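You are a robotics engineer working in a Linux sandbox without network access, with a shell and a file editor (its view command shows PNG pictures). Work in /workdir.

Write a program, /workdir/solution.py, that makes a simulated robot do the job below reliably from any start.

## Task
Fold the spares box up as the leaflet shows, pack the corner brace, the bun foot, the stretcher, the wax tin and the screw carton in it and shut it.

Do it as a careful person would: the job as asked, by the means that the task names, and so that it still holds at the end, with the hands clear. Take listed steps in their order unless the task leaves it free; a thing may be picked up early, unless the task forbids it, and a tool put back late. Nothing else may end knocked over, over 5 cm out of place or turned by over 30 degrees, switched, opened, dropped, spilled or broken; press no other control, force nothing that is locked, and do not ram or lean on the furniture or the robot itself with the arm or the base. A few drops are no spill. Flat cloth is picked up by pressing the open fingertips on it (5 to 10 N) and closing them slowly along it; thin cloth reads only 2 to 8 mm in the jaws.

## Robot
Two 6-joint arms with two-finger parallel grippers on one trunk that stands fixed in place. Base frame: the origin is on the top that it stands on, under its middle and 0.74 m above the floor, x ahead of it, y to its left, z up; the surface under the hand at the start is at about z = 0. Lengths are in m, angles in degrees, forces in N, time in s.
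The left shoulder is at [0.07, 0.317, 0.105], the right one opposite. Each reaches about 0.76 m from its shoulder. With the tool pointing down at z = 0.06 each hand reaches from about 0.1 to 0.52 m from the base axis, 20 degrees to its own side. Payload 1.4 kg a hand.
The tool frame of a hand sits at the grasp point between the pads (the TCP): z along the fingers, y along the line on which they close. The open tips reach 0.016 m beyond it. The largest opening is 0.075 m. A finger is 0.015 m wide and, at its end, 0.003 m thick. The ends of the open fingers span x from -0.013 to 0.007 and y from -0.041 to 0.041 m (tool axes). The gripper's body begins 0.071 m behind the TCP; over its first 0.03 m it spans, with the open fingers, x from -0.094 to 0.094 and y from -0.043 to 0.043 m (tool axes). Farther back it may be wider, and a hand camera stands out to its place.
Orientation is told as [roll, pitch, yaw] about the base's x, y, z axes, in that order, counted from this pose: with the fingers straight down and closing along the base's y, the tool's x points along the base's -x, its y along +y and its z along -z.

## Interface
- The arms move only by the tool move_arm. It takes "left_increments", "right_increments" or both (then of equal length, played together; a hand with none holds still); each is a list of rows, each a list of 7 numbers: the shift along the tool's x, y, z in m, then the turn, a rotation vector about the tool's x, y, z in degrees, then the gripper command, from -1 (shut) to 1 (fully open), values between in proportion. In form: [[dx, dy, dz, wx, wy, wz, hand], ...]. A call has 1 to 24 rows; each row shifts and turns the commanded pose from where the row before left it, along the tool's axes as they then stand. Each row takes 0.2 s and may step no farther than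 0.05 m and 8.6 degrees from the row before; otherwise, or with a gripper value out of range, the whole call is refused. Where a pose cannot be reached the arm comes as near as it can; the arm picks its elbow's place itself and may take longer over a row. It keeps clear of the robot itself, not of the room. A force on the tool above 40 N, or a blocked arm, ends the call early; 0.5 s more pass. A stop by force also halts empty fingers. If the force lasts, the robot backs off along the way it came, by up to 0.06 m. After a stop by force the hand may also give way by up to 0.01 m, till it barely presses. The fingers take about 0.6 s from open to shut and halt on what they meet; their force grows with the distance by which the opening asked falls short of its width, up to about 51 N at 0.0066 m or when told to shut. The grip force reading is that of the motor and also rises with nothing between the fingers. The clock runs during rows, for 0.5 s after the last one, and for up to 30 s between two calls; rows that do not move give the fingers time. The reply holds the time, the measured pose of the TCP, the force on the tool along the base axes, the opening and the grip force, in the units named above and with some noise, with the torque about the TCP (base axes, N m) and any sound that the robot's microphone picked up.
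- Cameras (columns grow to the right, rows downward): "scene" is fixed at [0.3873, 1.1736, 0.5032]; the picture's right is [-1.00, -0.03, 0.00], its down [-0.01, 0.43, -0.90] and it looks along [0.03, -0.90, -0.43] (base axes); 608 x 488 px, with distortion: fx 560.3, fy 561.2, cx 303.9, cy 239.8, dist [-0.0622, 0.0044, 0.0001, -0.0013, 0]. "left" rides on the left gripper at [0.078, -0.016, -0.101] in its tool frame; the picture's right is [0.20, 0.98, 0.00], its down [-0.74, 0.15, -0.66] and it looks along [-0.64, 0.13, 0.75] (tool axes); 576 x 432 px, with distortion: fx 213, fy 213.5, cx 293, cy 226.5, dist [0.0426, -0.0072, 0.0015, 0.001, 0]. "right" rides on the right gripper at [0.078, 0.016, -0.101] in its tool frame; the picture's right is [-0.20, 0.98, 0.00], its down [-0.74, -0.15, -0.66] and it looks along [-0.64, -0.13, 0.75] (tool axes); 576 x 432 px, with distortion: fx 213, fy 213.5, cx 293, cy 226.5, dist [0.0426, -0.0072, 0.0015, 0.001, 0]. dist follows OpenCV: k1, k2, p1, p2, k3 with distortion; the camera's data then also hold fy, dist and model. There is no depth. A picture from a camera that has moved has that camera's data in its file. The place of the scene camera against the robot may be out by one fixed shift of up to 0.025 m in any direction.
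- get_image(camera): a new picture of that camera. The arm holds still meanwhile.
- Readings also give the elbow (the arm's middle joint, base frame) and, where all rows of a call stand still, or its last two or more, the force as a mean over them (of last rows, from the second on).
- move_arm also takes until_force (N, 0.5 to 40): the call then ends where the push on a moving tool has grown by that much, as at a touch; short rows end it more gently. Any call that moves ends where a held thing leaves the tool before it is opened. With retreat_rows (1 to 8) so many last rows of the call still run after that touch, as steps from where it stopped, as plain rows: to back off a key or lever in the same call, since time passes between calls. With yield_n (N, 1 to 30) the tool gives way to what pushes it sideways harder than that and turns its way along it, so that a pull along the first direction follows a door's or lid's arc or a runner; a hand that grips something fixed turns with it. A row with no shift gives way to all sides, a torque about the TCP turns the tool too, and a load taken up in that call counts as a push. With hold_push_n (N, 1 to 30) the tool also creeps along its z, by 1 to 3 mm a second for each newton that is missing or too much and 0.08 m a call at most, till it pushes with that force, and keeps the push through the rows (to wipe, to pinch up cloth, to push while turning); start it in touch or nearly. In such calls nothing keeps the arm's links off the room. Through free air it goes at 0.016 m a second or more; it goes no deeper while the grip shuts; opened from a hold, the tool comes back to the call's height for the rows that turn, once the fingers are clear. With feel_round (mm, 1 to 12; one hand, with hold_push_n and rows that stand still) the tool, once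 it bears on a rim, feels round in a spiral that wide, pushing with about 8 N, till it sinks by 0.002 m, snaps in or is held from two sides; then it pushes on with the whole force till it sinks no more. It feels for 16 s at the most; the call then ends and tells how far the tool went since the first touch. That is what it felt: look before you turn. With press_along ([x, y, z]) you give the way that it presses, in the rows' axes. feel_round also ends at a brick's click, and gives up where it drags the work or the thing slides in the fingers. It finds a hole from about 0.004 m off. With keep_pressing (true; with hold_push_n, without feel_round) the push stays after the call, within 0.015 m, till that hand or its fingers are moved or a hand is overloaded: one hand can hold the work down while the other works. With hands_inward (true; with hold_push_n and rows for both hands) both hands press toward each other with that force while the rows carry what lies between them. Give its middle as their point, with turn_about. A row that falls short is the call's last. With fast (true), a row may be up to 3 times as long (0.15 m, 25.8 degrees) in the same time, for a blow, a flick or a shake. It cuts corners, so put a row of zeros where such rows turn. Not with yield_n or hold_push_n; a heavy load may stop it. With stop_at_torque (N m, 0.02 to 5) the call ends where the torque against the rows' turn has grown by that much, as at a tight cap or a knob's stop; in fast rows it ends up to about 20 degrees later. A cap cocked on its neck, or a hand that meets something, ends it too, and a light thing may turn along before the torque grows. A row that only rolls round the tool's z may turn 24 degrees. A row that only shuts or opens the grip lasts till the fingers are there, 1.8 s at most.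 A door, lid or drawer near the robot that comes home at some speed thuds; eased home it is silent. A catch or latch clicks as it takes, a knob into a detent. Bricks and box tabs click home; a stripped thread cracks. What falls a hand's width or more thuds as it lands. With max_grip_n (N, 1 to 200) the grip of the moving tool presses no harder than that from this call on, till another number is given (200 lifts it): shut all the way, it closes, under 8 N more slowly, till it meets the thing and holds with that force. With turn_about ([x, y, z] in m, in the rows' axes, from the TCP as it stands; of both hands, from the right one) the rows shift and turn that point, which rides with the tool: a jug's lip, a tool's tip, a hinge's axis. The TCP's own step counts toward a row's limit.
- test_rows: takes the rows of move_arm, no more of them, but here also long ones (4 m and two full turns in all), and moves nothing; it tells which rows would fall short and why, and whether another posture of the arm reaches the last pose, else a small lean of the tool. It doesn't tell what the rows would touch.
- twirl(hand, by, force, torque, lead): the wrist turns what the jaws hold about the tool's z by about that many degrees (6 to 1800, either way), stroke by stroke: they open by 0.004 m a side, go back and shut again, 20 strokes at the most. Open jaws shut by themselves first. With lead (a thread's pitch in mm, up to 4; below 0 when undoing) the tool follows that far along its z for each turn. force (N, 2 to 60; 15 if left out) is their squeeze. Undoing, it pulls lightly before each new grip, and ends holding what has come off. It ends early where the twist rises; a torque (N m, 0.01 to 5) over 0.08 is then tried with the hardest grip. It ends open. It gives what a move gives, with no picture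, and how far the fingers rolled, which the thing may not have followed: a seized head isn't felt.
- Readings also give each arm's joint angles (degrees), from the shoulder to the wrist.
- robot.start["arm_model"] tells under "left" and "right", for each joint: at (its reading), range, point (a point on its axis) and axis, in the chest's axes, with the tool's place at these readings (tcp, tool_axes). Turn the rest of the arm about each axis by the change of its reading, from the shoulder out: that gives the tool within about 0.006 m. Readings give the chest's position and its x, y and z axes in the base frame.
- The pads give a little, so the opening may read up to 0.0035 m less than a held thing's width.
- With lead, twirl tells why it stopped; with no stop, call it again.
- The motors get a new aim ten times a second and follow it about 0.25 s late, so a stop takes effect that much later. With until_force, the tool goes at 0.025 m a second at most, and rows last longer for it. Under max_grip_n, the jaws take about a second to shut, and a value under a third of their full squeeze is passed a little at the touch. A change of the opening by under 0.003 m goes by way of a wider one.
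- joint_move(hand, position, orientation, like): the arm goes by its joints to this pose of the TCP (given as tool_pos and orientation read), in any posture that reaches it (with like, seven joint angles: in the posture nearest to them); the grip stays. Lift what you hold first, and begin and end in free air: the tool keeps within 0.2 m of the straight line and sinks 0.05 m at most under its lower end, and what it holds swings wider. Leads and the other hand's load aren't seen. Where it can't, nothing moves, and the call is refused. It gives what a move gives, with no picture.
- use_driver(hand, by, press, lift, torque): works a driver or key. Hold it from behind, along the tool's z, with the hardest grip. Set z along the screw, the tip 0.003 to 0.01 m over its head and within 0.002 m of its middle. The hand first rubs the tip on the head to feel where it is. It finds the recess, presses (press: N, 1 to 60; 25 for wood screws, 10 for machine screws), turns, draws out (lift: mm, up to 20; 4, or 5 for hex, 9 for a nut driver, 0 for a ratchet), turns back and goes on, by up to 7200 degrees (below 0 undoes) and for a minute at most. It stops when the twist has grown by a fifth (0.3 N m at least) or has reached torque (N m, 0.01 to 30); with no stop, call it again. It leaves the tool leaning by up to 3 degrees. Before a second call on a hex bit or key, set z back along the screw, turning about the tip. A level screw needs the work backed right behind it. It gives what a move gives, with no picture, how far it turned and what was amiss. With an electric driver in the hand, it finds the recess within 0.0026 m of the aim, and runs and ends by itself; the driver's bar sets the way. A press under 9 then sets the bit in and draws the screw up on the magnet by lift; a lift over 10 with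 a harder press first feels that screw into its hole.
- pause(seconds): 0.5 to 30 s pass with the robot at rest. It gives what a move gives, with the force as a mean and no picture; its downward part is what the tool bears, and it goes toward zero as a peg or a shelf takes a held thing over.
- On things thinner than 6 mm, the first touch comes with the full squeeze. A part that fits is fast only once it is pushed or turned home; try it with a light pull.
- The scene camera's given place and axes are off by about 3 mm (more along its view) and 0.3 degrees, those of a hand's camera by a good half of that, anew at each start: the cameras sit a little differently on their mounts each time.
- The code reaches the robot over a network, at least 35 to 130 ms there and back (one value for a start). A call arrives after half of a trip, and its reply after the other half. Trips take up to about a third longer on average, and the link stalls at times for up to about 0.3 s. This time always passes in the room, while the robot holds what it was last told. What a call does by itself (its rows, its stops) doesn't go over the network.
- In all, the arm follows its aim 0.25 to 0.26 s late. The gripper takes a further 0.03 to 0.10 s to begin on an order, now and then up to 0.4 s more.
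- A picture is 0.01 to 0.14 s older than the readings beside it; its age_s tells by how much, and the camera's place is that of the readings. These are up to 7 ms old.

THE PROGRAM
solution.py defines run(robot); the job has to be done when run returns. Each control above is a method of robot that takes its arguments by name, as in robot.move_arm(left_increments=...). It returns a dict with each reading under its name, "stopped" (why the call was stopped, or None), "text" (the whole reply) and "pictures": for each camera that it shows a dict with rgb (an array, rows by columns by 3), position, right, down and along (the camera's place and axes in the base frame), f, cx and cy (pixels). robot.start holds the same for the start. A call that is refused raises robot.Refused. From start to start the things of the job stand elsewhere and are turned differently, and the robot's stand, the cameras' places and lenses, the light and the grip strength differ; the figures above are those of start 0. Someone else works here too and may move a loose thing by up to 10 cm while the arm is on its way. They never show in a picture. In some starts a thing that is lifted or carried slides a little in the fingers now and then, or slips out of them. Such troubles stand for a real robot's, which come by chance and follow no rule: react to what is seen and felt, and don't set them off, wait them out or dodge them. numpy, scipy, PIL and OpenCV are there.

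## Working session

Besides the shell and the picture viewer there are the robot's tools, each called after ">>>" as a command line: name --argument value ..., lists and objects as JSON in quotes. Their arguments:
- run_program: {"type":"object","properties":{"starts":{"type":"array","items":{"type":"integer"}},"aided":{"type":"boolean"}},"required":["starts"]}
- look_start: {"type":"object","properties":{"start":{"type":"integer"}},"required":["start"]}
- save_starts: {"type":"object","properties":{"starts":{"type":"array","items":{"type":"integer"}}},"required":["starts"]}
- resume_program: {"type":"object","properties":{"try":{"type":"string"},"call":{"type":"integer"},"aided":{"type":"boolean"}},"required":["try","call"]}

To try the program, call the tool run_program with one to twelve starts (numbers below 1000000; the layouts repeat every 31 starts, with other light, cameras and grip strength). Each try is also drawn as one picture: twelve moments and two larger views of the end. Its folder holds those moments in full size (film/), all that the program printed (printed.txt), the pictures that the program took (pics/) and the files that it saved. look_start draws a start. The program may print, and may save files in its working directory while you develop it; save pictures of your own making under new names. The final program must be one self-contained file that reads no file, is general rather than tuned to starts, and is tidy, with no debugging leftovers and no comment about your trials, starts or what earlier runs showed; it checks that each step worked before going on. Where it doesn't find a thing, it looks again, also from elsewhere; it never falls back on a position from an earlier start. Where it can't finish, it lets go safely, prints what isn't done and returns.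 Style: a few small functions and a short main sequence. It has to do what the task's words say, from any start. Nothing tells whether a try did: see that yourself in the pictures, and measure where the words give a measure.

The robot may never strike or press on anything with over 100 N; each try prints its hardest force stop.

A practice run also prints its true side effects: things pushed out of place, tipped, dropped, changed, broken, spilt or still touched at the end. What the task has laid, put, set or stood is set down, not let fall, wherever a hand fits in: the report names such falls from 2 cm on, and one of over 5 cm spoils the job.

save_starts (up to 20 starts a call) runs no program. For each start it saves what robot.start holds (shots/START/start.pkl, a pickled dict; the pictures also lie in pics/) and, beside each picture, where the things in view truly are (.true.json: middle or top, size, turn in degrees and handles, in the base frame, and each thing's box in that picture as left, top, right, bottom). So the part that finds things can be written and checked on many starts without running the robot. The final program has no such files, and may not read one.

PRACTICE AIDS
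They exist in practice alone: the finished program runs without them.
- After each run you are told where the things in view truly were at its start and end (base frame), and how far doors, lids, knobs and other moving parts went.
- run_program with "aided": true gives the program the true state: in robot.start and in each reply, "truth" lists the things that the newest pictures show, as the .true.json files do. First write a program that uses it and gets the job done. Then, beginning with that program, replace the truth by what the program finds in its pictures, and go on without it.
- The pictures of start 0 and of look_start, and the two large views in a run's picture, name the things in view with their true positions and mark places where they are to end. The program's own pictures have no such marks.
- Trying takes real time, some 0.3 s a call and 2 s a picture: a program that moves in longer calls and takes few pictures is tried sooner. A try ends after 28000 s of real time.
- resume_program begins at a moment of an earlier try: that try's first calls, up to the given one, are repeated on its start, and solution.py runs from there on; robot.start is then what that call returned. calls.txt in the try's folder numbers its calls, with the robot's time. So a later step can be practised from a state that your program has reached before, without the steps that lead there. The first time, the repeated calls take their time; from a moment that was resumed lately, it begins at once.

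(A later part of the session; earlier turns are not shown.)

>>> run_program --starts '[2,3,5,7,8,11,13,15,16,25,26,30]' --aided true

```text
start 2: the program crashed; ended at 215 s after 98 calls; force stops 0; side effects: none; picture: runs/093_start2/film.png
truly, at the start (base frame, m): spares box middle [0.241, 0.352, 0.002], turned 149.0 degrees; corner brace middle [0.465, 0.417, 0.016], turned 24.0 degrees; spares box inside top [0.24, 0.35, 0.003], turned 149.0 degrees; bun foot middle [0.589, 0.301, 0.014], turned -143.0 degrees; stretcher middle [0.613, 0.521, 0.011], turned -128.0 degrees; screw carton middle [0.274, -0.327, 0.013], turned 33.0 degrees; spares box right front ear middle [0.188, 0.511, 0.002], turned to -0.0 degrees (shut 90.0, open 0.0); spares box right side middle [0.132, 0.417, 0.002], turned to 0.0 degrees (shut 90.0, open 0.0); spares box front wall middle [0.297, 0.446, 0.002], turned to -0.0 degrees (shut 90.0, open 0.0); spares box wall top middle [0.312, 0.471, 0.002], turned to -0.0 degrees (shut 90.0, open 0.0); spares box inner wall middle [0.326, 0.495, 0.002], turned to -0.0 degrees (shut 90.0, open 0.0); tape measure middle [0.128, -0.141, 0.019], turned -49.0 degrees; spares box right back ear middle [0.076, 0.322, 0.002], turned to 0.0 degrees (shut 90.0, open 0.0); leaflet middle [0.417, -0.012, 0.133], turned -150.0 degrees; spares box back wall middle [0.185, 0.257, 0.002], turned to -0.0 degrees (shut 90.0, open 0.0); spares box left front ear middle [0.407, 0.381, 0.002], turned to -0.0 degrees (shut 90.0, open 0.0)
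truly, at the end (base frame, m): spares box middle [0.241, 0.354, 0.002], turned 149.0 degrees; corner brace middle [0.466, 0.417, 0.016], turned 26.0 degrees; spares box inside top [0.24, 0.353, 0.003], turned 149.0 degrees; bun foot middle [0.589, 0.301, 0.014], turned -143.0 degrees; stretcher middle [0.613, 0.521, 0.011], turned -128.0 degrees; spares box left side middle [0.331, 0.301, 0.027], turned to 82.9 degrees (shut 90.0, open 0.0); spares box back wall middle [0.184, 0.26, 0.002], turned to -0.0 degrees (shut 90.0, open 0.0); spares box left back ear middle [0.276, 0.207, 0.027], turned to -2.0 degrees (shut 90.0, open 0.0); spares box front wall middle [0.297, 0.449, 0.002], turned to 0.1 degrees (shut 90.0, open 0.0); spares box left front ear middle [0.388, 0.395, 0.027], turned to -1.7 degrees (shut 90.0, open 0.0); spares box wall top middle [0.312, 0.474, 0.002], turned to -0.1 degrees (shut 90.0, open 0.0); spares box right side middle [0.131, 0.419, 0.002], turned to 0.2 degrees (shut 90.0, open 0.0); spares box inner wall middle [0.326, 0.498, 0.002], turned to -0.0 degrees (shut 90.0, open 0.0); spares box right back ear middle [0.076, 0.325, 0.002], turned to 0.2 degrees (shut 90.0, open 0.0); spares box right front ear middle [0.188, 0.514, 0.002], turned to 0.1 degrees (shut 90.0, open 0.0); spares box lid middle [0.131, 0.17, 0.002], turned to 0.0 degrees (shut 90.0, open 0.0)
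truly, parts that move: spares box right front ear turns from 90 (shut) to 0 (open) degrees: -0 at the start, -0 to 0.1 on the way, 0.1 at the end; spares box right side turns from 90 (shut) to 0 (open) degrees: 0 at the start, 0 to 0.2 on the way, 0.2 at the end; spares box front wall turns from 90 (shut) to 0 (open) degrees: -0 at the start, -0 to 0.8 on the way, 0.1 at the end; spares box wall top turns from 90 (shut) to 0 (open) degrees: -0 at the start, -0.1 to -0 on the way, -0.1 at the end; spares box inner wall turns from 90 (shut) to 0 (open) degrees: -0 at the start, -0 to -0 on the way, -0 at the end; spares box right back ear turns from 90 (shut) to 0 (open) degrees: 0 at the start, 0 to 0.2 on the way, 0.2 at the end; spares box back wall turns from 90 (shut) to 0 (open) degrees: -0 at the start, -0 to 0.2 on the way, -0 at the end; spares box left front ear turns from 90 (shut) to 0 (open) degrees: -0 at the start, -17.1 to 0.1 on the way, -1.7 at the end
|0@0 |1@63 (-15,0,180) Traceback (most recent call last):
  File "<frozen runpy>", line 203, in _run_module_as_main
  File "<frozen runpy>", line 88, in _run_code
  File "solution.py", line 1821, in run
    attempt(job,*st[1:]) if k+1!=UNTIL else st[1](job,*st[2:])
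    ~~~~~~~^^^^^^^^^^^^^
  File "solution.py", line 1712, in attempt
    return work(job, *args)
  File "solution.py", line 1270, in fold_up
    expect(job, name, 0.53 * far, least)
    ~~~~~~^^^^^^^^^^^^^^^^^^^^^^^^^^^^^^
  File "solution.py", line 1236, in expect
    inspect(job, name)
    ~~~~~~~^^^^^^^^^^^
  File "solution.py", line 1773, in w
    def w(*a,**k): r=g(*a,**k); o=f(r,*a); return r if o is None else o
                                  ~^^^^^^
  File "solution.py", line 1788, in d_angle
    t=SPY.angles(1).get(name); r=job.scene.angles[name]; print(f'{AB(name)}={r:.0f}'+f'/{t}'*(t is None or abs(t-r)>2.5),end=' ')
                                                                                     ~~~~~~~^^~~~~~~~~~~~~~~~~~~~~~~~~~~
TypeError: can't multiply sequence by non-int of type 'numpy.bool'

start 3: the program crashed; ended at 224 s after 100 calls; force stops 0; side effects: none; picture: runs/093_start3/film.png
truly, at the start (base frame, m): spares box middle [0.276, 0.282, 0.002], turned 122.0 degrees; corner brace middle [0.411, 0.575, 0.016], turned -25.0 degrees; spares box inside top [0.275, 0.281, 0.003], turned 122.0 degrees; bun foot middle [0.537, 0.429, 0.014], turned 37.0 degrees; stretcher middle [0.492, 0.211, 0.011], turned 46.0 degrees; wax tin middle [0.322, -0.276, 0.011], turned -48.0 degrees; screw carton middle [0.237, -0.234, 0.013], turned 145.0 degrees; spares box right side middle [0.208, 0.389, 0.002], turned to 0.0 degrees (shut 90.0, open 0.0); spares box right front ear middle [0.301, 0.448, 0.002], turned to -0.0 degrees (shut 90.0, open 0.0); tape measure middle [0.128, -0.141, 0.019], turned -49.0 degrees; spares box right back ear middle [0.116, 0.331, 0.002], turned to 0.0 degrees (shut 90.0, open 0.0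); leaflet middle [0.494, -0.006, 0.133], turned -136.0 degrees; spares box front wall middle [0.369, 0.34, 0.002], turned to -0.0 degrees (shut 90.0, open 0.0); spares box right lid wing middle [0.03, 0.265, 0.002], turned to 0.0 degrees (shut 90.0, open 0.0); spares box wall top middle [0.393, 0.356, 0.002], turned to -0.0 degrees (shut 90.0, open 0.0); spares box inner wall middle [0.417, 0.371, 0.002], turned to -0.0 degrees (shut 90.0, open 0.0)
truly, at the end (base frame, m): spares box middle [0.279, 0.28, 0.002], turned 123.0 degrees; corner brace middle [0.411, 0.575, 0.016], turned -25.0 degrees; spares box inside top [0.278, 0.279, 0.003], turned 123.0 degrees; bun foot middle [0.537, 0.429, 0.014], turned 37.0 degrees; stretcher middle [0.492, 0.211, 0.011], turned 46.0 degrees; wax tin middle [0.322, -0.276, 0.011], turned -48.0 degrees; screw carton middle [0.237, -0.234, 0.013], turned 145.0 degrees; spares box left side middle [0.336, 0.192, 0.027], turned to 84.0 degrees (shut 90.0, open 0.0); spares box back wall middle [0.187, 0.22, 0.002], turned to 0.0 degrees (shut 90.0, open 0.0); spares box left back ear middle [0.246, 0.13, 0.027], turned to -6.7 degrees (shut 90.0, open 0.0); spares box right side middle [0.211, 0.387, 0.002], turned to 0.3 degrees (shut 90.0, open 0.0); spares box front wall middle [0.372, 0.339, 0.002], turned to 0.3 degrees (shut 90.0, open 0.0); spares box right back ear middle [0.119, 0.328, 0.002], turned to 0.2 degrees (shut 90.0, open 0.0); spares box left front ear middle [0.43, 0.249, 0.027], turned to -6.5 degrees (shut 90.0, open 0.0); spares box wall top middle [0.396, 0.355, 0.002], turned to -0.1 degrees (shut 90.0, open 0.0); spares box lid middle [0.099, 0.164, 0.002], turned to -0.0 degrees (shut 90.0, open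 0.0)
truly, parts that move: spares box right side turns from 90 (shut) to 0 (open) degrees: 0 at the start, 0 to 0.3 on the way, 0.3 at the end; spares box right front ear turns from 90 (shut) to 0 (open) degrees: -0 at the start, -0 to -0 on the way, -0 at the end; spares box right back ear turns from 90 (shut) to 0 (open) degrees: 0 at the start, 0 to 0.2 on the way, 0.2 at the end; spares box front wall turns from 90 (shut) to 0 (open) degrees: -0 at the start, -0 to 0.8 on the way, 0.3 at the end; spares box right lid wing turns from 90 (shut) to 0 (open) degrees: 0 at the start, 0 to 0 on the way, 0 at the end; spares box wall top turns from 90 (shut) to 0 (open) degrees: -0 at the start, -0.1 to -0 on the way, -0.1 at the end; spares box inner wall turns from 90 (shut) to 0 (open) degrees: -0 at the start, -0.1 to -0 on the way, -0.1 at the end; spares box back wall turns from 90 (shut) to 0 (open) degrees: -0 at the start, -0 to 0.1 on the way, 0 at the end
|0@0 |1@63 (15,0,180) Traceback (most recent call last):
  File "<frozen runpy>", line 203, in _run_module_as_main
  File "<frozen runpy>", line 88, in _run_code
  File "solution.py", line 1821, in run
    attempt(job,*st[1:]) if k+1!=UNTIL else st[1](job,*st[2:])
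    ~~~~~~~^^^^^^^^^^^^^
  File "solution.py", line 1712, in attempt
    return work(job, *args)
  File "solution.py", line 1270, in fold_up
    expect(job, name, 0.53 * far, least)
    ~~~~~~^^^^^^^^^^^^^^^^^^^^^^^^^^^^^^
  File "solution.py", line 1236, in expect
    inspect(job, name)
    ~~~~~~~^^^^^^^^^^^
  File "solution.py", line 1773, in w
    def w(*a,**k): r=g(*a,**k); o=f(r,*a); return r if o is None else o
                                  ~^^^^^^
  File "solution.py", line 1788, in d_angle
    t=SPY.angles(1).get(name); r=job.scene.angles[name]; print(f'{AB(name)}={r:.0f}'+f'/{t}'*(t is None or abs(t-r)>2.5),end=' ')
                                                                                     ~~~~~~~^^~~~~~~~~~~~~~~~~~~~~~~~~~~
TypeError: can't multiply sequence by non-int of type 'numpy.bool'

start 5: the program crashed; ended at 222 s after 96 calls; force stops 0; side effects: none; picture: runs/093_start5/film.png
truly, at the start (base frame, m): spares box middle [0.321, 0.313, 0.002], turned 120.0 degrees; corner brace middle [0.631, 0.477, 0.016], turned 44.0 degrees; spares box inside top [0.319, 0.312, 0.003], turned 120.0 degrees; bun foot middle [0.488, 0.634, 0.014], turned -130.0 degrees; stretcher middle [0.572, 0.569, 0.011], turned 3.0 degrees; wax tin middle [0.384, -0.161, 0.011], turned 164.0 degrees; screw carton middle [0.275, 0.039, 0.013], turned 22.0 degrees; spares box right side middle [0.258, 0.423, 0.002], turned to 0.0 degrees (shut 90.0, open 0.0); spares box right back ear middle [0.163, 0.369, 0.002], turned to 0.0 degrees (shut 90.0, open 0.0); spares box right front ear middle [0.353, 0.478, 0.002], turned to -0.0 degrees (shut 90.0, open 0.0); tape measure middle [0.198, -0.071, 0.019], turned -49.0 degrees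; spares box right lid wing middle [0.074, 0.306, 0.002], turned to 0.0 degrees (shut 90.0, open 0.0); spares box back wall middle [0.226, 0.259, 0.002], turned to -0.0 degrees (shut 90.0, open 0.0); spares box front wall middle [0.416, 0.368, 0.002], turned to -0.0 degrees (shut 90.0, open 0.0); spares box wall top middle [0.441, 0.382, 0.002], turned to -0.0 degrees (shut 90.0, open 0.0); spares box lid middle [0.135, 0.207, 0.002], turned to 0.0 degrees (shut 90.0, open 0.0)
truly, at the end (base frame, m): spares box middle [0.322, 0.313, 0.002], turned 120.0 degrees; corner brace middle [0.631, 0.477, 0.016], turned 44.0 degrees; spares box inside top [0.321, 0.312, 0.003], turned 120.0 degrees; bun foot middle [0.488, 0.634, 0.014], turned -130.0 degrees; stretcher middle [0.572, 0.569, 0.011], turned 3.0 degrees; wax tin middle [0.384, -0.161, 0.011], turned 164.0 degrees; screw carton middle [0.275, 0.039, 0.013], turned 22.0 degrees; spares box back wall middle [0.227, 0.259, 0.002], turned to -0.0 degrees (shut 90.0, open 0.0); spares box left side middle [0.374, 0.222, 0.027], turned to 83.0 degrees (shut 90.0, open 0.0); spares box left back ear middle [0.281, 0.166, 0.026], turned to -6.0 degrees (shut 90.0, open 0.0); spares box right side middle [0.259, 0.424, 0.002], turned to 0.1 degrees (shut 90.0, open 0.0); spares box right back ear middle [0.164, 0.369, 0.002], turned to 0.0 degrees (shut 90.0, open 0.0); spares box front wall middle [0.417, 0.367, 0.002], turned to 0.0 degrees (shut 90.0, open 0.0); spares box left front ear middle [0.471, 0.274, 0.026], turned to -6.1 degrees (shut 90.0, open 0.0); spares box lid middle [0.136, 0.207, 0.002], turned to 0.0 degrees (shut 90.0, open 0.0); spares box wall top middle [0.443, 0.382, 0.002], turned to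 -0.0 degrees (shut 90.0, open 0.0)
truly, parts that move: spares box right side turns from 90 (shut) to 0 (open) degrees: 0 at the start, 0 to 0.1 on the way, 0.1 at the end; spares box right back ear turns from 90 (shut) to 0 (open) degrees: 0 at the start, 0 to 0 on the way, 0 at the end; spares box right front ear turns from 90 (shut) to 0 (open) degrees: -0 at the start, -0 to 0.2 on the way, 0.2 at the end; spares box right lid wing turns from 90 (shut) to 0 (open) degrees: 0 at the start, 0 to 0 on the way, 0 at the end; spares box back wall turns from 90 (shut) to 0 (open) degrees: -0 at the start, -0 to 0.1 on the way, -0 at the end; spares box front wall turns from 90 (shut) to 0 (open) degrees: -0 at the start, -0 to 0.3 on the way, 0 at the end; spares box wall top turns from 90 (shut) to 0 (open) degrees: -0 at the start, -0 to -0 on the way, -0 at the end; spares box lid turns from 90 (shut) to 0 (open) degrees: 0 at the start, 0 to 0 on the way, 0 at the end
|0@0 |1@64 (-35,12,180) Traceback (most recent call last):
  File "<frozen runpy>", line 203, in _run_module_as_main
  File "<frozen runpy>", line 88, in _run_code
  File "solution.py", line 1821, in run
    attempt(job,*st[1:]) if k+1!=UNTIL else st[1](job,*st[2:])
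    ~~~~~~~^^^^^^^^^^^^^
  File "solution.py", line 1712, in attempt
    return work(job, *args)
  File "solution.py", line 1270, in fold_up
    expect(job, name, 0.53 * far, least)
    ~~~~~~^^^^^^^^^^^^^^^^^^^^^^^^^^^^^^
  File "solution.py", line 1236, in expect
    inspect(job, name)
    ~~~~~~~^^^^^^^^^^^
  File "solution.py", line 1773, in w
    def w(*a,**k): r=g(*a,**k); o=f(r,*a); return r if o is None else o
                                  ~^^^^^^
  File "solution.py", line 1788, in d_angle
    t=SPY.angles(1).get(name); r=job.scene.angles[name]; print(f'{AB(name)}={r:.0f}'+f'/{t}'*(t is None or abs(t-r)>2.5),end=' ')
                                                                                     ~~~~~~~^^~~~~~~~~~~~~~~~~~~~~~~~~~~
TypeError: can't multiply sequence by non-int of type 'numpy.bool'

start 7: the program crashed; ended at 233 s after 97 calls; force stops 0; side effects: none; picture: runs/093_start7/film.png
truly, at the start (base frame, m): spares box middle [0.272, 0.232, 0.002], turned 137.0 degrees; corner brace middle [0.436, 0.483, 0.016], turned -46.0 degrees; spares box inside top [0.27, 0.231, 0.003], turned 137.0 degrees; bun foot middle [0.519, 0.321, 0.014], turned -175.0 degrees; stretcher middle [0.592, 0.538, 0.011], turned -115.0 degrees; wax tin middle [0.362, -0.236, 0.011], turned 0.0 degrees; screw carton middle [0.283, -0.177, 0.013], turned -105.0 degrees; spares box right front ear middle [0.253, 0.399, 0.002], turned to -0.0 degrees (shut 90.0, open 0.0); tape measure middle [0.128, -0.141, 0.019], turned -49.0 degrees; spares box left lid wing middle [0.209, -0.007, 0.002], turned to 0.0 degrees (shut 90.0, open 0.0); spares box right side middle [0.178, 0.319, 0.002], turned to 0.0 degrees (shut 90.0, open 0.0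); leaflet middle [0.513, 0.01, 0.133], turned -135.0 degrees; spares box inner wall middle [0.385, 0.354, 0.002], turned to -0.0 degrees (shut 90.0, open 0.0); spares box wall top middle [0.366, 0.334, 0.002], turned to -0.0 degrees (shut 90.0, open 0.0); spares box left back ear middle [0.29, 0.066, 0.002], turned to 0.0 degrees (shut 90.0, open 0.0); spares box front wall middle [0.346, 0.312, 0.002], turned to -0.0 degrees (shut 90.0, open 0.0)
truly, at the end (base frame, m): spares box middle [0.27, 0.239, 0.002], turned 137.0 degrees; corner brace middle [0.436, 0.483, 0.016], turned -46.0 degrees; spares box inside top [0.269, 0.238, 0.003], turned 137.0 degrees; bun foot middle [0.519, 0.321, 0.014], turned -175.0 degrees; stretcher middle [0.592, 0.538, 0.011], turned -115.0 degrees; wax tin middle [0.362, -0.236, 0.011], turned 0.0 degrees; screw carton middle [0.283, -0.177, 0.013], turned -105.0 degrees; spares box left side middle [0.348, 0.168, 0.027], turned to 82.9 degrees (shut 90.0, open 0.0); spares box back wall middle [0.196, 0.158, 0.002], turned to 0.0 degrees (shut 90.0, open 0.0); spares box left back ear middle [0.274, 0.087, 0.027], turned to -1.1 degrees (shut 90.0, open 0.0); spares box front wall middle [0.345, 0.32, 0.002], turned to 0.2 degrees (shut 90.0, open 0.0); spares box left front ear middle [0.422, 0.249, 0.027], turned to -0.9 degrees (shut 90.0, open 0.0); spares box right side middle [0.177, 0.325, 0.002], turned to 0.2 degrees (shut 90.0, open 0.0); spares box wall top middle [0.364, 0.341, 0.002], turned to -0.1 degrees (shut 90.0, open 0.0); spares box right back ear middle [0.103, 0.244, 0.002], turned to 0.2 degrees (shut 90.0, open 0.0); spares box inner wall middle [0.384, 0.362, 0.002], turned to -0.0 degrees (shut 90.0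, open 0.0)
truly, parts that move: spares box right front ear turns from 90 (shut) to 0 (open) degrees: -0 at the start, -0 to -0 on the way, -0 at the end; spares box left lid wing turns from 90 (shut) to 0 (open) degrees: 0 at the start, 0 to 0.1 on the way, 0.1 at the end; spares box right side turns from 90 (shut) to 0 (open) degrees: 0 at the start, 0 to 0.2 on the way, 0.2 at the end; spares box inner wall turns from 90 (shut) to 0 (open) degrees: -0 at the start, -0 to -0 on the way, -0 at the end; spares box wall top turns from 90 (shut) to 0 (open) degrees: -0 at the start, -0.1 to -0 on the way, -0.1 at the end; spares box left back ear turns from 90 (shut) to 0 (open) degrees: 0 at the start, -16.3 to 0.1 on the way, -1.1 at the end; spares box front wall turns from 90 (shut) to 0 (open) degrees: -0 at the start, -0 to 0.3 on the way, 0.2 at the end; spares box back wall turns from 90 (shut) to 0 (open) degrees: -0 at the start, -0 to 0.1 on the way, 0 at the end
|0@0 |1@65 (15,-10,180) Traceback (most recent call last):
  File "<frozen runpy>", line 203, in _run_module_as_main
  File "<frozen runpy>", line 88, in _run_code
  File "solution.py", line 1821, in run
    attempt(job,*st[1:]) if k+1!=UNTIL else st[1](job,*st[2:])
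    ~~~~~~~^^^^^^^^^^^^^
  File "solution.py", line 1712, in attempt
    return work(job, *args)
  File "solution.py", line 1270, in fold_up
    expect(job, name, 0.53 * far, least)
    ~~~~~~^^^^^^^^^^^^^^^^^^^^^^^^^^^^^^
  File "solution.py", line 1236, in expect
    inspect(job, name)
    ~~~~~~~^^^^^^^^^^^
  File "solution.py", line 1773, in w
    def w(*a,**k): r=g(*a,**k); o=f(r,*a); return r if o is None else o
                                  ~^^^^^^
  File "solution.py", line 1788, in d_angle
    t=SPY.angles(1).get(name); r=job.scene.angles[name]; print(f'{AB(name)}={r:.0f}'+f'/{t}'*(t is None or abs(t-r)>2.5),end=' ')
                                                                                     ~~~~~~~^^~~~~~~~~~~~~~~~~~~~~~~~~~~
TypeError: can't multiply sequence by non-int of type 'numpy.bool'

start 8: the program crashed; ended at 221 s after 99 calls; force stops 0; side effects: none; picture: runs/093_start8/film.png
truly, at the start (base frame, m): spares box middle [0.312, 0.323, 0.002], turned 110.0 degrees; corner brace middle [0.466, 0.571, 0.016], turned -135.0 degrees; spares box inside top [0.311, 0.323, 0.003], turned 110.0 degrees; bun foot middle [0.541, 0.486, 0.014], turned -129.0 degrees; stretcher middle [0.636, 0.578, 0.011], turned -128.0 degrees; wax tin middle [0.279, -0.311, 0.011], turned -177.0 degrees; screw carton middle [0.345, -0.181, 0.013], turned -76.0 degrees; spares box right back ear middle [0.166, 0.404, 0.002], turned to 0.0 degrees (shut 90.0, open 0.0); spares box right side middle [0.268, 0.442, 0.002], turned to 0.0 degrees (shut 90.0, open 0.0); spares box right lid wing middle [0.068, 0.357, 0.002], turned to 0.0 degrees (shut 90.0, open 0.0); tape measure middle [0.198, -0.071, 0.019], turned -49.0 degrees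; spares box right front ear middle [0.371, 0.481, 0.002], turned to -0.0 degrees (shut 90.0, open 0.0); spares box back wall middle [0.21, 0.285, 0.002], turned to -0.0 degrees (shut 90.0, open 0.0); spares box lid middle [0.112, 0.248, 0.002], turned to 0.0 degrees (shut 90.0, open 0.0); spares box front wall middle [0.415, 0.362, 0.002], turned to -0.0 degrees (shut 90.0, open 0.0); spares box wall top middle [0.442, 0.372, 0.002], turned to -0.0 degrees (shut 90.0, open 0.0)
truly, at the end (base frame, m): spares box middle [0.311, 0.325, 0.002], turned 112.0 degrees; corner brace middle [0.466, 0.571, 0.016], turned -135.0 degrees; spares box inside top [0.309, 0.324, 0.003], turned 112.0 degrees; bun foot middle [0.541, 0.486, 0.014], turned -129.0 degrees; stretcher middle [0.636, 0.578, 0.011], turned -128.0 degrees; wax tin middle [0.279, -0.311, 0.011], turned -177.0 degrees; screw carton middle [0.345, -0.181, 0.013], turned -76.0 degrees; spares box left side middle [0.35, 0.228, 0.027], turned to 82.3 degrees (shut 90.0, open 0.0); spares box back wall middle [0.209, 0.284, 0.002], turned to 0.0 degrees (shut 90.0, open 0.0); spares box left back ear middle [0.249, 0.185, 0.027], turned to -2.4 degrees (shut 90.0, open 0.0); spares box front wall middle [0.412, 0.366, 0.002], turned to 0.2 degrees (shut 90.0, open 0.0); spares box right side middle [0.263, 0.443, 0.002], turned to 0.1 degrees (shut 90.0, open 0.0); spares box left front ear middle [0.452, 0.268, 0.027], turned to -2.5 degrees (shut 90.0, open 0.0); spares box right back ear middle [0.162, 0.402, 0.002], turned to 0.1 degrees (shut 90.0, open 0.0); spares box wall top middle [0.439, 0.377, 0.002], turned to -0.1 degrees (shut 90.0, open 0.0); spares box lid middle [0.112, 0.244, 0.002], turned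 to -0.0 degrees (shut 90.0, open 0.0)
truly, parts that move: spares box right back ear turns from 90 (shut) to 0 (open) degrees: 0 at the start, 0 to 0.1 on the way, 0.1 at the end; spares box right side turns from 90 (shut) to 0 (open) degrees: 0 at the start, 0 to 0.1 on the way, 0.1 at the end; spares box right lid wing turns from 90 (shut) to 0 (open) degrees: 0 at the start, 0 to 0 on the way, 0 at the end; spares box right front ear turns from 90 (shut) to 0 (open) degrees: -0 at the start, -0 to -0 on the way, -0 at the end; spares box back wall turns from 90 (shut) to 0 (open) degrees: -0 at the start, -0 to 0.1 on the way, 0 at the end; spares box lid turns from 90 (shut) to 0 (open) degrees: 0 at the start, -0.1 to 0 on the way, -0 at the end; spares box front wall turns from 90 (shut) to 0 (open) degrees: -0 at the start, -0 to 0.8 on the way, 0.2 at the end; spares box wall top turns from 90 (shut) to 0 (open) degrees: -0 at the start, -0.1 to -0 on the way, -0.1 at the end
|0@0 |1@67 (15,12,180) Traceback (most recent call last):
  File "<frozen runpy>", line 203, in _run_module_as_main
  File "<frozen runpy>", line 88, in _run_code
  File "solution.py", line 1821, in run
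    attempt(job,*st[1:]) if k+1!=UNTIL else st[1](job,*st[2:])
    ~~~~~~~^^^^^^^^^^^^^
  File "solution.py", line 1712, in attempt
    return work(job, *args)
  File "solution.py", line 1270, in fold_up
    expect(job, name, 0.53 * far, least)
    ~~~~~~^^^^^^^^^^^^^^^^^^^^^^^^^^^^^^
  File "solution.py", line 1236, in expect
    inspect(job, name)
    ~~~~~~~^^^^^^^^^^^
  File "solution.py", line 1773, in w
    def w(*a,**k): r=g(*a,**k); o=f(r,*a); return r if o is None else o
                                  ~^^^^^^
  File "solution.py", line 1788, in d_angle
    t=SPY.angles(1).get(name); r=job.scene.angles[name]; print(f'{AB(name)}={r:.0f}'+f'/{t}'*(t is None or abs(t-r)>2.5),end=' ')
                                                                                     ~~~~~~~^^~~~~~~~~~~~~~~~~~~~~~~~~~~
TypeError: can't multiply sequence by non-int of type 'numpy.bool'

start 11: the program crashed; ended at 240 s after 102 calls; force stops 0; side effects: none; picture: runs/093_start11/film.png
truly, at the start (base frame, m): spares box middle [0.27, 0.351, 0.002], turned 157.0 degrees; corner brace middle [0.382, 0.618, 0.016], turned 133.0 degrees; spares box inside top [0.27, 0.35, 0.003], turned 157.0 degrees; bun foot middle [0.538, 0.541, 0.014], turned 51.0 degrees; stretcher middle [0.537, 0.691, 0.011], turned -36.0 degrees; wax tin middle [0.177, -0.201, 0.011], turned 173.0 degrees; screw carton middle [0.361, -0.128, 0.013], turned 165.0 degrees; spares box right front ear middle [0.197, 0.502, 0.002], turned to -0.0 degrees (shut 90.0, open 0.0); spares box right side middle [0.153, 0.401, 0.002], turned to 0.0 degrees (shut 90.0, open 0.0); spares box wall top middle [0.325, 0.479, 0.002], turned to -0.0 degrees (shut 90.0, open 0.0); spares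 box front wall middle [0.313, 0.452, 0.002], turned to -0.0 degrees (shut 90.0, open 0.0); spares box inner wall middle [0.336, 0.505, 0.002], turned to -0.0 degrees (shut 90.0, open 0.0); tape measure middle [0.198, -0.071, 0.019], turned -49.0 degrees; spares box right back ear middle [0.111, 0.3, 0.002], turned to 0.0 degrees (shut 90.0, open 0.0); spares box back wall middle [0.228, 0.25, 0.002], turned to -0.0 degrees (shut 90.0, open 0.0); spares box left front ear middle [0.43, 0.403, 0.002], turned to -0.0 degrees (shut 90.0, open 0.0)
truly, at the end (base frame, m): spares box middle [0.272, 0.351, 0.002], turned 157.0 degrees; corner brace middle [0.382, 0.618, 0.016], turned 133.0 degrees; spares box inside top [0.271, 0.35, 0.003], turned 157.0 degrees; bun foot middle [0.538, 0.541, 0.014], turned 51.0 degrees; stretcher middle [0.537, 0.691, 0.011], turned -36.0 degrees; screw carton middle [0.361, -0.128, 0.013], turned 165.0 degrees; spares box left back ear middle [0.327, 0.209, 0.027], turned to -6.3 degrees (shut 90.0, open 0.0); spares box left side middle [0.367, 0.31, 0.027], turned to 83.9 degrees (shut 90.0, open 0.0); spares box back wall middle [0.228, 0.25, 0.002], turned to 0.0 degrees (shut 90.0, open 0.0); spares box lid middle [0.187, 0.154, 0.002], turned to -0.0 degrees (shut 90.0, open 0.0); spares box left lid wing middle [0.293, 0.105, 0.002], turned to 0.4 degrees (shut 90.0, open 0.0); spares box right back ear middle [0.112, 0.301, 0.002], turned to 0.4 degrees (shut 90.0, open 0.0); spares box left front ear middle [0.413, 0.41, 0.027], turned to -6.2 degrees (shut 90.0, open 0.0); spares box right side middle [0.155, 0.401, 0.002], turned to 0.7 degrees (shut 90.0, open 0.0); spares box front wall middle [0.315, 0.452, 0.002],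 turned to 0.0 degrees (shut 90.0, open 0.0); spares box wall top middle [0.326, 0.479, 0.002], turned to -0.1 degrees (shut 90.0, open 0.0)
truly, parts that move: spares box right front ear turns from 90 (shut) to 0 (open) degrees: -0 at the start, -0 to 0.2 on the way, 0.2 at the end; spares box right side turns from 90 (shut) to 0 (open) degrees: 0 at the start, 0 to 0.8 on the way, 0.7 at the end; spares box wall top turns from 90 (shut) to 0 (open) degrees: -0 at the start, -0.1 to -0 on the way, -0.1 at the end; spares box front wall turns from 90 (shut) to 0 (open) degrees: -0 at the start, -0 to 0.2 on the way, 0 at the end; spares box inner wall turns from 90 (shut) to 0 (open) degrees: -0 at the start, -0 to -0 on the way, -0 at the end; spares box right back ear turns from 90 (shut) to 0 (open) degrees: 0 at the start, 0 to 0.4 on the way, 0.4 at the end; spares box back wall turns from 90 (shut) to 0 (open) degrees: -0 at the start, -0 to 0.2 on the way, 0 at the end; spares box left front ear turns from 90 (shut) to 0 (open) degrees: -0 at the start, -20.9 to 0.1 on the way, -6.2 at the end
|0@0 |1@64 (-35,0,180) Traceback (most recent call last):
  File "<frozen runpy>", line 203, in _run_module_as_main
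  File "<frozen runpy>", line 88, in _run_code
  File "solution.py", line 1821, in run
    attempt(job,*st[1:]) if k+1!=UNTIL else st[1](job,*st[2:])
    ~~~~~~~^^^^^^^^^^^^^
  File "solution.py", line 1712, in attempt
    return work(job, *args)
  File "solution.py", line 1270, in fold_up
    expect(job, name, 0.53 * far, least)
    ~~~~~~^^^^^^^^^^^^^^^^^^^^^^^^^^^^^^
  File "solution.py", line 1236, in expect
    inspect(job, name)
    ~~~~~~~^^^^^^^^^^^
  File "solution.py", line 1773, in w
    def w(*a,**k): r=g(*a,**k); o=f(r,*a); return r if o is None else o
                                  ~^^^^^^
  File "solution.py", line 1788, in d_angle
    t=SPY.angles(1).get(name); r=job.scene.angles[name]; print(f'{AB(name)}={r:.0f}'+f'/{t}'*(t is None or abs(t-r)>2.5),end=' ')
                                                                                     ~~~~~~~^^~~~~~~~~~~~~~~~~~~~~~~~~~~
TypeError: can't multiply sequence by non-int of type 'numpy.bool'

start 13: the program crashed; ended at 210 s after 96 calls; force stops 0; side effects: none; picture: runs/093_start13/film.png
truly, at the start (base frame, m): spares box middle [0.358, 0.333, 0.002], turned 104.0 degrees; corner brace middle [0.701, 0.613, 0.016], turned -2.0 degrees; spares box inside top [0.356, 0.333, 0.003], turned 104.0 degrees; bun foot middle [0.611, 0.445, 0.014], turned 37.0 degrees; stretcher middle [0.586, 0.533, 0.011], turned -140.0 degrees; wax tin middle [0.384, -0.135, 0.011], turned -42.0 degrees; screw carton middle [0.151, -0.167, 0.013], turned 23.0 degrees; spares box right back ear middle [0.221, 0.43, 0.002], turned to 0.0 degrees (shut 90.0, open 0.0); spares box right side middle [0.327, 0.456, 0.002], turned to 0.0 degrees (shut 90.0, open 0.0); tape measure middle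 [0.198, -0.071, 0.019], turned -49.0 degrees; spares box right lid wing middle [0.118, 0.393, 0.002], turned to 0.0 degrees (shut 90.0, open 0.0); spares box right front ear middle [0.434, 0.483, 0.002], turned to -0.0 degrees (shut 90.0, open 0.0); spares box back wall middle [0.251, 0.306, 0.002], turned to -0.0 degrees (shut 90.0, open 0.0); spares box lid middle [0.15, 0.281, 0.002], turned to 0.0 degrees (shut 90.0, open 0.0); spares box front wall middle [0.464, 0.36, 0.002], turned to -0.0 degrees (shut 90.0, open 0.0); spares box lid flap middle [0.053, 0.257, 0.002], turned to 0.0 degrees (shut 90.0, open 0.0)
truly, at the end (base frame, m): spares box middle [0.357, 0.337, 0.002], turned 104.0 degrees; corner brace middle [0.701, 0.613, 0.016], turned -2.0 degrees; spares box inside top [0.355, 0.336, 0.003], turned 104.0 degrees; bun foot middle [0.611, 0.445, 0.014], turned 37.0 degrees; stretcher middle [0.586, 0.533, 0.011], turned -140.0 degrees; wax tin middle [0.384, -0.135, 0.011], turned -42.0 degrees; screw carton middle [0.151, -0.167, 0.013], turned 23.0 degrees; spares box left side middle [0.383, 0.234, 0.027], turned to 81.2 degrees (shut 90.0, open 0.0); spares box back wall middle [0.251, 0.31, 0.002], turned to -0.0 degrees (shut 90.0, open 0.0); spares box left back ear middle [0.277, 0.208, 0.027], turned to 0.3 degrees (shut 90.0, open 0.0); spares box front wall middle [0.464, 0.363, 0.002], turned to 0.1 degrees (shut 90.0, open 0.0); spares box right side middle [0.326, 0.46, 0.002], turned to 0.1 degrees (shut 90.0, open 0.0); spares box left front ear middle [0.489, 0.261, 0.027], turned to 0.2 degrees (shut 90.0, open 0.0); spares box right back ear middle [0.22, 0.433, 0.002], turned to 0.1 degrees (shut 90.0, open 0.0); spares box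 wall top middle [0.492, 0.37, 0.002], turned to -0.0 degrees (shut 90.0, open 0.0); spares box lid middle [0.149, 0.285, 0.002], turned to 0.0 degrees (shut 90.0, open 0.0)
truly, parts that move: spares box right back ear turns from 90 (shut) to 0 (open) degrees: 0 at the start, 0 to 0.1 on the way, 0.1 at the end; spares box right side turns from 90 (shut) to 0 (open) degrees: 0 at the start, 0 to 0.1 on the way, 0.1 at the end; spares box right lid wing turns from 90 (shut) to 0 (open) degrees: 0 at the start, 0 to 0 on the way, 0 at the end; spares box right front ear turns from 90 (shut) to 0 (open) degrees: -0 at the start, -0 to -0 on the way, -0 at the end; spares box back wall turns from 90 (shut) to 0 (open) degrees: -0 at the start, -0 to 0.2 on the way, -0 at the end; spares box lid turns from 90 (shut) to 0 (open) degrees: 0 at the start, -0.2 to 0 on the way, 0 at the end; spares box front wall turns from 90 (shut) to 0 (open) degrees: -0 at the start, -0 to 0.4 on the way, 0.1 at the end; spares box lid flap turns from 90 (shut) to 0 (open) degrees: 0 at the start, 0 to 0 on the way, 0 at the end
|0@0 <screw carton 61 err[667. 260.] 6 s0.64 t0> |1@63 (35,-10,180) Traceback (most recent call last):
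  File "<frozen runpy>", line 203, in _run_module_as_main
  File "<frozen runpy>", line 88, in _run_code
  File "solution.py", line 1821, in run
    attempt(job,*st[1:]) if k+1!=UNTIL else st[1](job,*st[2:])
    ~~~~~~~^^^^^^^^^^^^^
  File "solution.py", line 1712, in attempt
    return work(job, *args)
  File "solution.py", line 1270, in fold_up
    expect(job, name, 0.53 * far, least)
    ~~~~~~^^^^^^^^^^^^^^^^^^^^^^^^^^^^^^
  File "solution.py", line 1236, in expect
    inspect(job, name)
    ~~~~~~~^^^^^^^^^^^
  File "solution.py", line 1773, in w
    def w(*a,**k): r=g(*a,**k); o=f(r,*a); return r if o is None else o
                                  ~^^^^^^
  File "solution.py", line 1788, in d_angle
    t=SPY.angles(1).get(name); r=job.scene.angles[name]; print(f'{AB(name)}={r:.0f}'+f'/{t}'*(t is None or abs(t-r)>2.5),end=' ')
                                                                                     ~~~~~~~^^~~~~~~~~~~~~~~~~~~~~~~~~~~
TypeError: can't multiply sequence by non-int of type 'numpy.bool'

start 15: the program crashed; ended at 220 s after 96 calls; force stops 0; side effects: none; picture: runs/093_start15/film.png
truly, at the start (base frame, m): spares box middle [0.333, 0.366, 0.002], turned 154.0 degrees; corner brace middle [0.617, 0.5, 0.016], turned -49.0 degrees; spares box inside top [0.332, 0.364, 0.003], turned 154.0 degrees; bun foot middle [0.583, 0.408, 0.014], turned 30.0 degrees; stretcher middle [0.548, 0.682, 0.011], turned -18.0 degrees; wax tin middle [0.346, -0.122, 0.011], turned -17.0 degrees; screw carton middle [0.142, -0.221, 0.013], turned 114.0 degrees; spares box right front ear middle [0.265, 0.52, 0.002], turned to -0.0 degrees (shut 90.0, open 0.0); spares box right side middle [0.218, 0.421, 0.002], turned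 to 0.0 degrees (shut 90.0, open 0.0); spares box right back ear middle [0.171, 0.322, 0.002], turned to 0.0 degrees (shut 90.0, open 0.0); tape measure middle [0.198, -0.071, 0.019], turned -49.0 degrees; spares box front wall middle [0.38, 0.465, 0.002], turned to -0.0 degrees (shut 90.0, open 0.0); spares box wall top middle [0.392, 0.491, 0.002], turned to -0.0 degrees (shut 90.0, open 0.0); spares box inner wall middle [0.405, 0.517, 0.002], turned to -0.0 degrees (shut 90.0, open 0.0); spares box back wall middle [0.285, 0.267, 0.002], turned to -0.0 degrees (shut 90.0, open 0.0); spares box right lid wing middle [0.133, 0.22, 0.002], turned to 0.0 degrees (shut 90.0, open 0.0)
truly, at the end (base frame, m): spares box middle [0.332, 0.367, 0.002], turned 155.0 degrees; corner brace middle [0.617, 0.5, 0.016], turned -49.0 degrees; spares box inside top [0.331, 0.365, 0.003], turned 155.0 degrees; bun foot middle [0.583, 0.408, 0.014], turned 30.0 degrees; stretcher middle [0.548, 0.682, 0.011], turned -18.0 degrees; wax tin middle [0.346, -0.122, 0.011], turned -17.0 degrees; screw carton middle [0.142, -0.221, 0.013], turned 114.0 degrees; spares box left side middle [0.427, 0.323, 0.027], turned to 83.2 degrees (shut 90.0, open 0.0); spares box left back ear middle [0.383, 0.223, 0.027], turned to -4.1 degrees (shut 90.0, open 0.0); spares box back wall middle [0.286, 0.267, 0.002], turned to 0.0 degrees (shut 90.0, open 0.0); spares box left front ear middle [0.474, 0.422, 0.027], turned to -3.8 degrees (shut 90.0, open 0.0); spares box front wall middle [0.377, 0.466, 0.002], turned to 0.2 degrees (shut 90.0, open 0.0); spares box wall top middle [0.389, 0.493, 0.002], turned to -0.1 degrees (shut 90.0, open 0.0); spares box right side middle [0.216, 0.419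, 0.002], turned to 0.1 degrees (shut 90.0, open 0.0); spares box inner wall middle [0.401, 0.519, 0.002], turned to -0.1 degrees (shut 90.0, open 0.0); spares box right back ear middle [0.171, 0.32, 0.002], turned to 0.2 degrees (shut 90.0, open 0.0)
truly, parts that move: spares box right front ear turns from 90 (shut) to 0 (open) degrees: -0 at the start, -0 to -0 on the way, -0 at the end; spares box right side turns from 90 (shut) to 0 (open) degrees: 0 at the start, 0 to 0.1 on the way, 0.1 at the end; spares box right back ear turns from 90 (shut) to 0 (open) degrees: 0 at the start, 0 to 0.2 on the way, 0.2 at the end; spares box front wall turns from 90 (shut) to 0 (open) degrees: -0 at the start, -0 to 0.5 on the way, 0.2 at the end; spares box wall top turns from 90 (shut) to 0 (open) degrees: -0 at the start, -0.1 to -0 on the way, -0.1 at the end; spares box inner wall turns from 90 (shut) to 0 (open) degrees: -0 at the start, -0.1 to -0 on the way, -0.1 at the end; spares box back wall turns from 90 (shut) to 0 (open) degrees: -0 at the start, -0 to 0.1 on the way, 0 at the end; spares box right lid wing turns from 90 (shut) to 0 (open) degrees: 0 at the start, 0 to 0 on the way, 0 at the end
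|0@0 |1@63 (15,0,180) Traceback (most recent call last):
  File "<frozen runpy>", line 203, in _run_module_as_main
  File "<frozen runpy>", line 88, in _run_code
  File "solution.py", line 1821, in run
    attempt(job,*st[1:]) if k+1!=UNTIL else st[1](job,*st[2:])
    ~~~~~~~^^^^^^^^^^^^^
  File "solution.py", line 1712, in attempt
    return work(job, *args)
  File "solution.py", line 1270, in fold_up
    expect(job, name, 0.53 * far, least)
    ~~~~~~^^^^^^^^^^^^^^^^^^^^^^^^^^^^^^
  File "solution.py", line 1236, in expect
    inspect(job, name)
    ~~~~~~~^^^^^^^^^^^
  File "solution.py", line 1773, in w
    def w(*a,**k): r=g(*a,**k); o=f(r,*a); return r if o is None else o
                                  ~^^^^^^
  File "solution.py", line 1788, in d_angle
    t=SPY.angles(1).get(name); r=job.scene.angles[name]; print(f'{AB(name)}={r:.0f}'+f'/{t}'*(t is None or abs(t-r)>2.5),end=' ')
                                                                                     ~~~~~~~^^~~~~~~~~~~~~~~~~~~~~~~~~~~
TypeError: can't multiply sequence by non-int of type 'numpy.bool'

start 16: the program crashed; ended at 227 s after 100 calls; force stops 0; side effects: none; picture: runs/093_start16/film.png
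truly, at the start (base frame, m): spares box middle [0.327, 0.323, 0.002], turned 136.0 degrees; corner brace middle [0.432, 0.62, 0.016], turned 57.0 degrees; spares box inside top [0.326, 0.322, 0.003], turned 136.0 degrees; bun foot middle [0.573, 0.447, 0.014], turned -69.0 degrees; stretcher middle [0.664, 0.566, 0.011], turned 175.0 degrees; wax tin middle [0.131, -0.165, 0.011], turned 68.0 degrees; screw carton middle [0.336, -0.186, 0.013], turned 56.0 degrees; spares box right side middle [0.236, 0.412, 0.002], turned to 0.0 degrees (shut 90.0, open 0.0); spares box right front ear middle [0.313, 0.49, 0.002], turned to -0.0 degrees (shut 90.0, open 0.0); spares box right back ear middle [0.16, 0.333, 0.002], turned to 0.0 degrees (shut 90.0, open 0.0); tape measure middle [0.198, -0.071, 0.019], turned -49.0 degrees; spares box front wall middle [0.404, 0.401, 0.002], turned to -0.0 degrees (shut 90.0, open 0.0); spares box wall top middle [0.424, 0.422, 0.002], turned to -0.0 degrees (shut 90.0, open 0.0); spares box right lid wing middle [0.091, 0.249, 0.002], turned to 0.0 degrees (shut 90.0, open 0.0); spares box inner wall middle [0.444, 0.442, 0.002], turned to -0.0 degrees (shut 90.0, open 0.0); spares box back wall middle [0.25, 0.244, 0.002], turned to -0.0 degrees (shut 90.0, open 0.0)
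truly, at the end (base frame, m): spares box middle [0.328, 0.322, 0.002], turned 136.0 degrees; corner brace middle [0.432, 0.62, 0.016], turned 57.0 degrees; spares box inside top [0.327, 0.321, 0.003], turned 136.0 degrees; bun foot middle [0.573, 0.447, 0.014], turned -69.0 degrees; stretcher middle [0.664, 0.566, 0.011], turned 175.0 degrees; wax tin middle [0.131, -0.165, 0.011], turned 68.0 degrees; screw carton middle [0.336, -0.186, 0.013], turned 56.0 degrees; spares box left side middle [0.403, 0.25, 0.027], turned to 84.7 degrees (shut 90.0, open 0.0); spares box left back ear middle [0.33, 0.169, 0.027], turned to -7.9 degrees (shut 90.0, open 0.0); spares box back wall middle [0.252, 0.243, 0.002], turned to 0.0 degrees (shut 90.0, open 0.0); spares box left front ear middle [0.482, 0.326, 0.027], turned to -7.7 degrees (shut 90.0, open 0.0); spares box right side middle [0.237, 0.41, 0.002], turned to 0.8 degrees (shut 90.0, open 0.0); spares box front wall middle [0.404, 0.401, 0.002], turned to 0.3 degrees (shut 90.0, open 0.0); spares box right back ear middle [0.161, 0.331, 0.002], turned to 0.2 degrees (shut 90.0, open 0.0); spares box lid middle [0.18, 0.168, 0.002], turned to -0.0 degrees (shut 90.0, open 0.0); spares box wall top middle [0.424, 0.422, 0.002], turned to -0.1 degrees (shut 90.0, open 0.0)
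truly, parts that move: spares box right side turns from 90 (shut) to 0 (open) degrees: 0 at the start, 0 to 0.8 on the way, 0.8 at the end; spares box right front ear turns from 90 (shut) to 0 (open) degrees: -0 at the start, -0 to -0 on the way, -0 at the end; spares box right back ear turns from 90 (shut) to 0 (open) degrees: 0 at the start, 0 to 0.2 on the way, 0.2 at the end; spares box front wall turns from 90 (shut) to 0 (open) degrees: -0 at the start, -0 to 0.8 on the way, 0.3 at the end; spares box wall top turns from 90 (shut) to 0 (open) degrees: -0 at the start, -0.1 to -0 on the way, -0.1 at the end; spares box right lid wing turns from 90 (shut) to 0 (open) degrees: 0 at the start, 0 to 0 on the way, 0 at the end; spares box inner wall turns from 90 (shut) to 0 (open) degrees: -0 at the start, -0 to -0 on the way, -0 at the end; spares box back wall turns from 90 (shut) to 0 (open) degrees: -0 at the start, -0 to 0.2 on the way, 0 at the end
|0@0 |1@63 (35,0,180) Traceback (most recent call last):
  File "<frozen runpy>", line 203, in _run_module_as_main
  File "<frozen runpy>", line 88, in _run_code
  File "solution.py", line 1821, in run
    attempt(job,*st[1:]) if k+1!=UNTIL else st[1](job,*st[2:])
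    ~~~~~~~^^^^^^^^^^^^^
  File "solution.py", line 1712, in attempt
    return work(job, *args)
  File "solution.py", line 1270, in fold_up
    expect(job, name, 0.53 * far, least)
    ~~~~~~^^^^^^^^^^^^^^^^^^^^^^^^^^^^^^
  File "solution.py", line 1236, in expect
    inspect(job, name)
    ~~~~~~~^^^^^^^^^^^
  File "solution.py", line 1773, in w
    def w(*a,**k): r=g(*a,**k); o=f(r,*a); return r if o is None else o
                                  ~^^^^^^
  File "solution.py", line 1788, in d_angle
    t=SPY.angles(1).get(name); r=job.scene.angles[name]; print(f'{AB(name)}={r:.0f}'+f'/{t}'*(t is None or abs(t-r)>2.5),end=' ')
                                                                                     ~~~~~~~^^~~~~~~~~~~~~~~~~~~~~~~~~~~
TypeError: can't multiply sequence by non-int of type 'numpy.bool'

start 25: the program crashed; ended at 218 s after 93 calls; force stops 0; side effects: none; picture: runs/093_start25/film.png
truly, at the start (base frame, m): spares box middle [0.315, 0.393, 0.002], turned 175.0 degrees; corner brace middle [0.381, 0.616, 0.016], turned 173.0 degrees; spares box inside top [0.314, 0.391, 0.003], turned 175.0 degrees; bun foot middle [0.552, 0.462, 0.014], turned 127.0 degrees; stretcher middle [0.649, 0.529, 0.011], turned -13.0 degrees; wax tin middle [0.375, -0.265, 0.011], turned 153.0 degrees; screw carton middle [0.276, -0.019, 0.013], turned 86.0 degrees; spares box right front ear middle [0.198, 0.514, 0.002], turned to -0.0 degrees (shut 90.0, open 0.0); spares box right side middle [0.188, 0.404, 0.002], turned to 0.0 degrees (shut 90.0, open 0.0); spares box wall top middle [0.327, 0.531, 0.002], turned to -0.0 degrees (shut 90.0, open 0.0); spares box front wall middle [0.324, 0.502, 0.002], turned to -0.0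 degrees (shut 90.0, open 0.0); spares box inner wall middle [0.329, 0.559, 0.002], turned to -0.0 degrees (shut 90.0, open 0.0); tape measure middle [0.198, -0.071, 0.019], turned -49.0 degrees; spares box right back ear middle [0.178, 0.295, 0.002], turned to 0.0 degrees (shut 90.0, open 0.0); spares box back wall middle [0.305, 0.284, 0.002], turned to -0.0 degrees (shut 90.0, open 0.0); spares box left front ear middle [0.451, 0.491, 0.002], turned to -0.0 degrees (shut 90.0, open 0.0)
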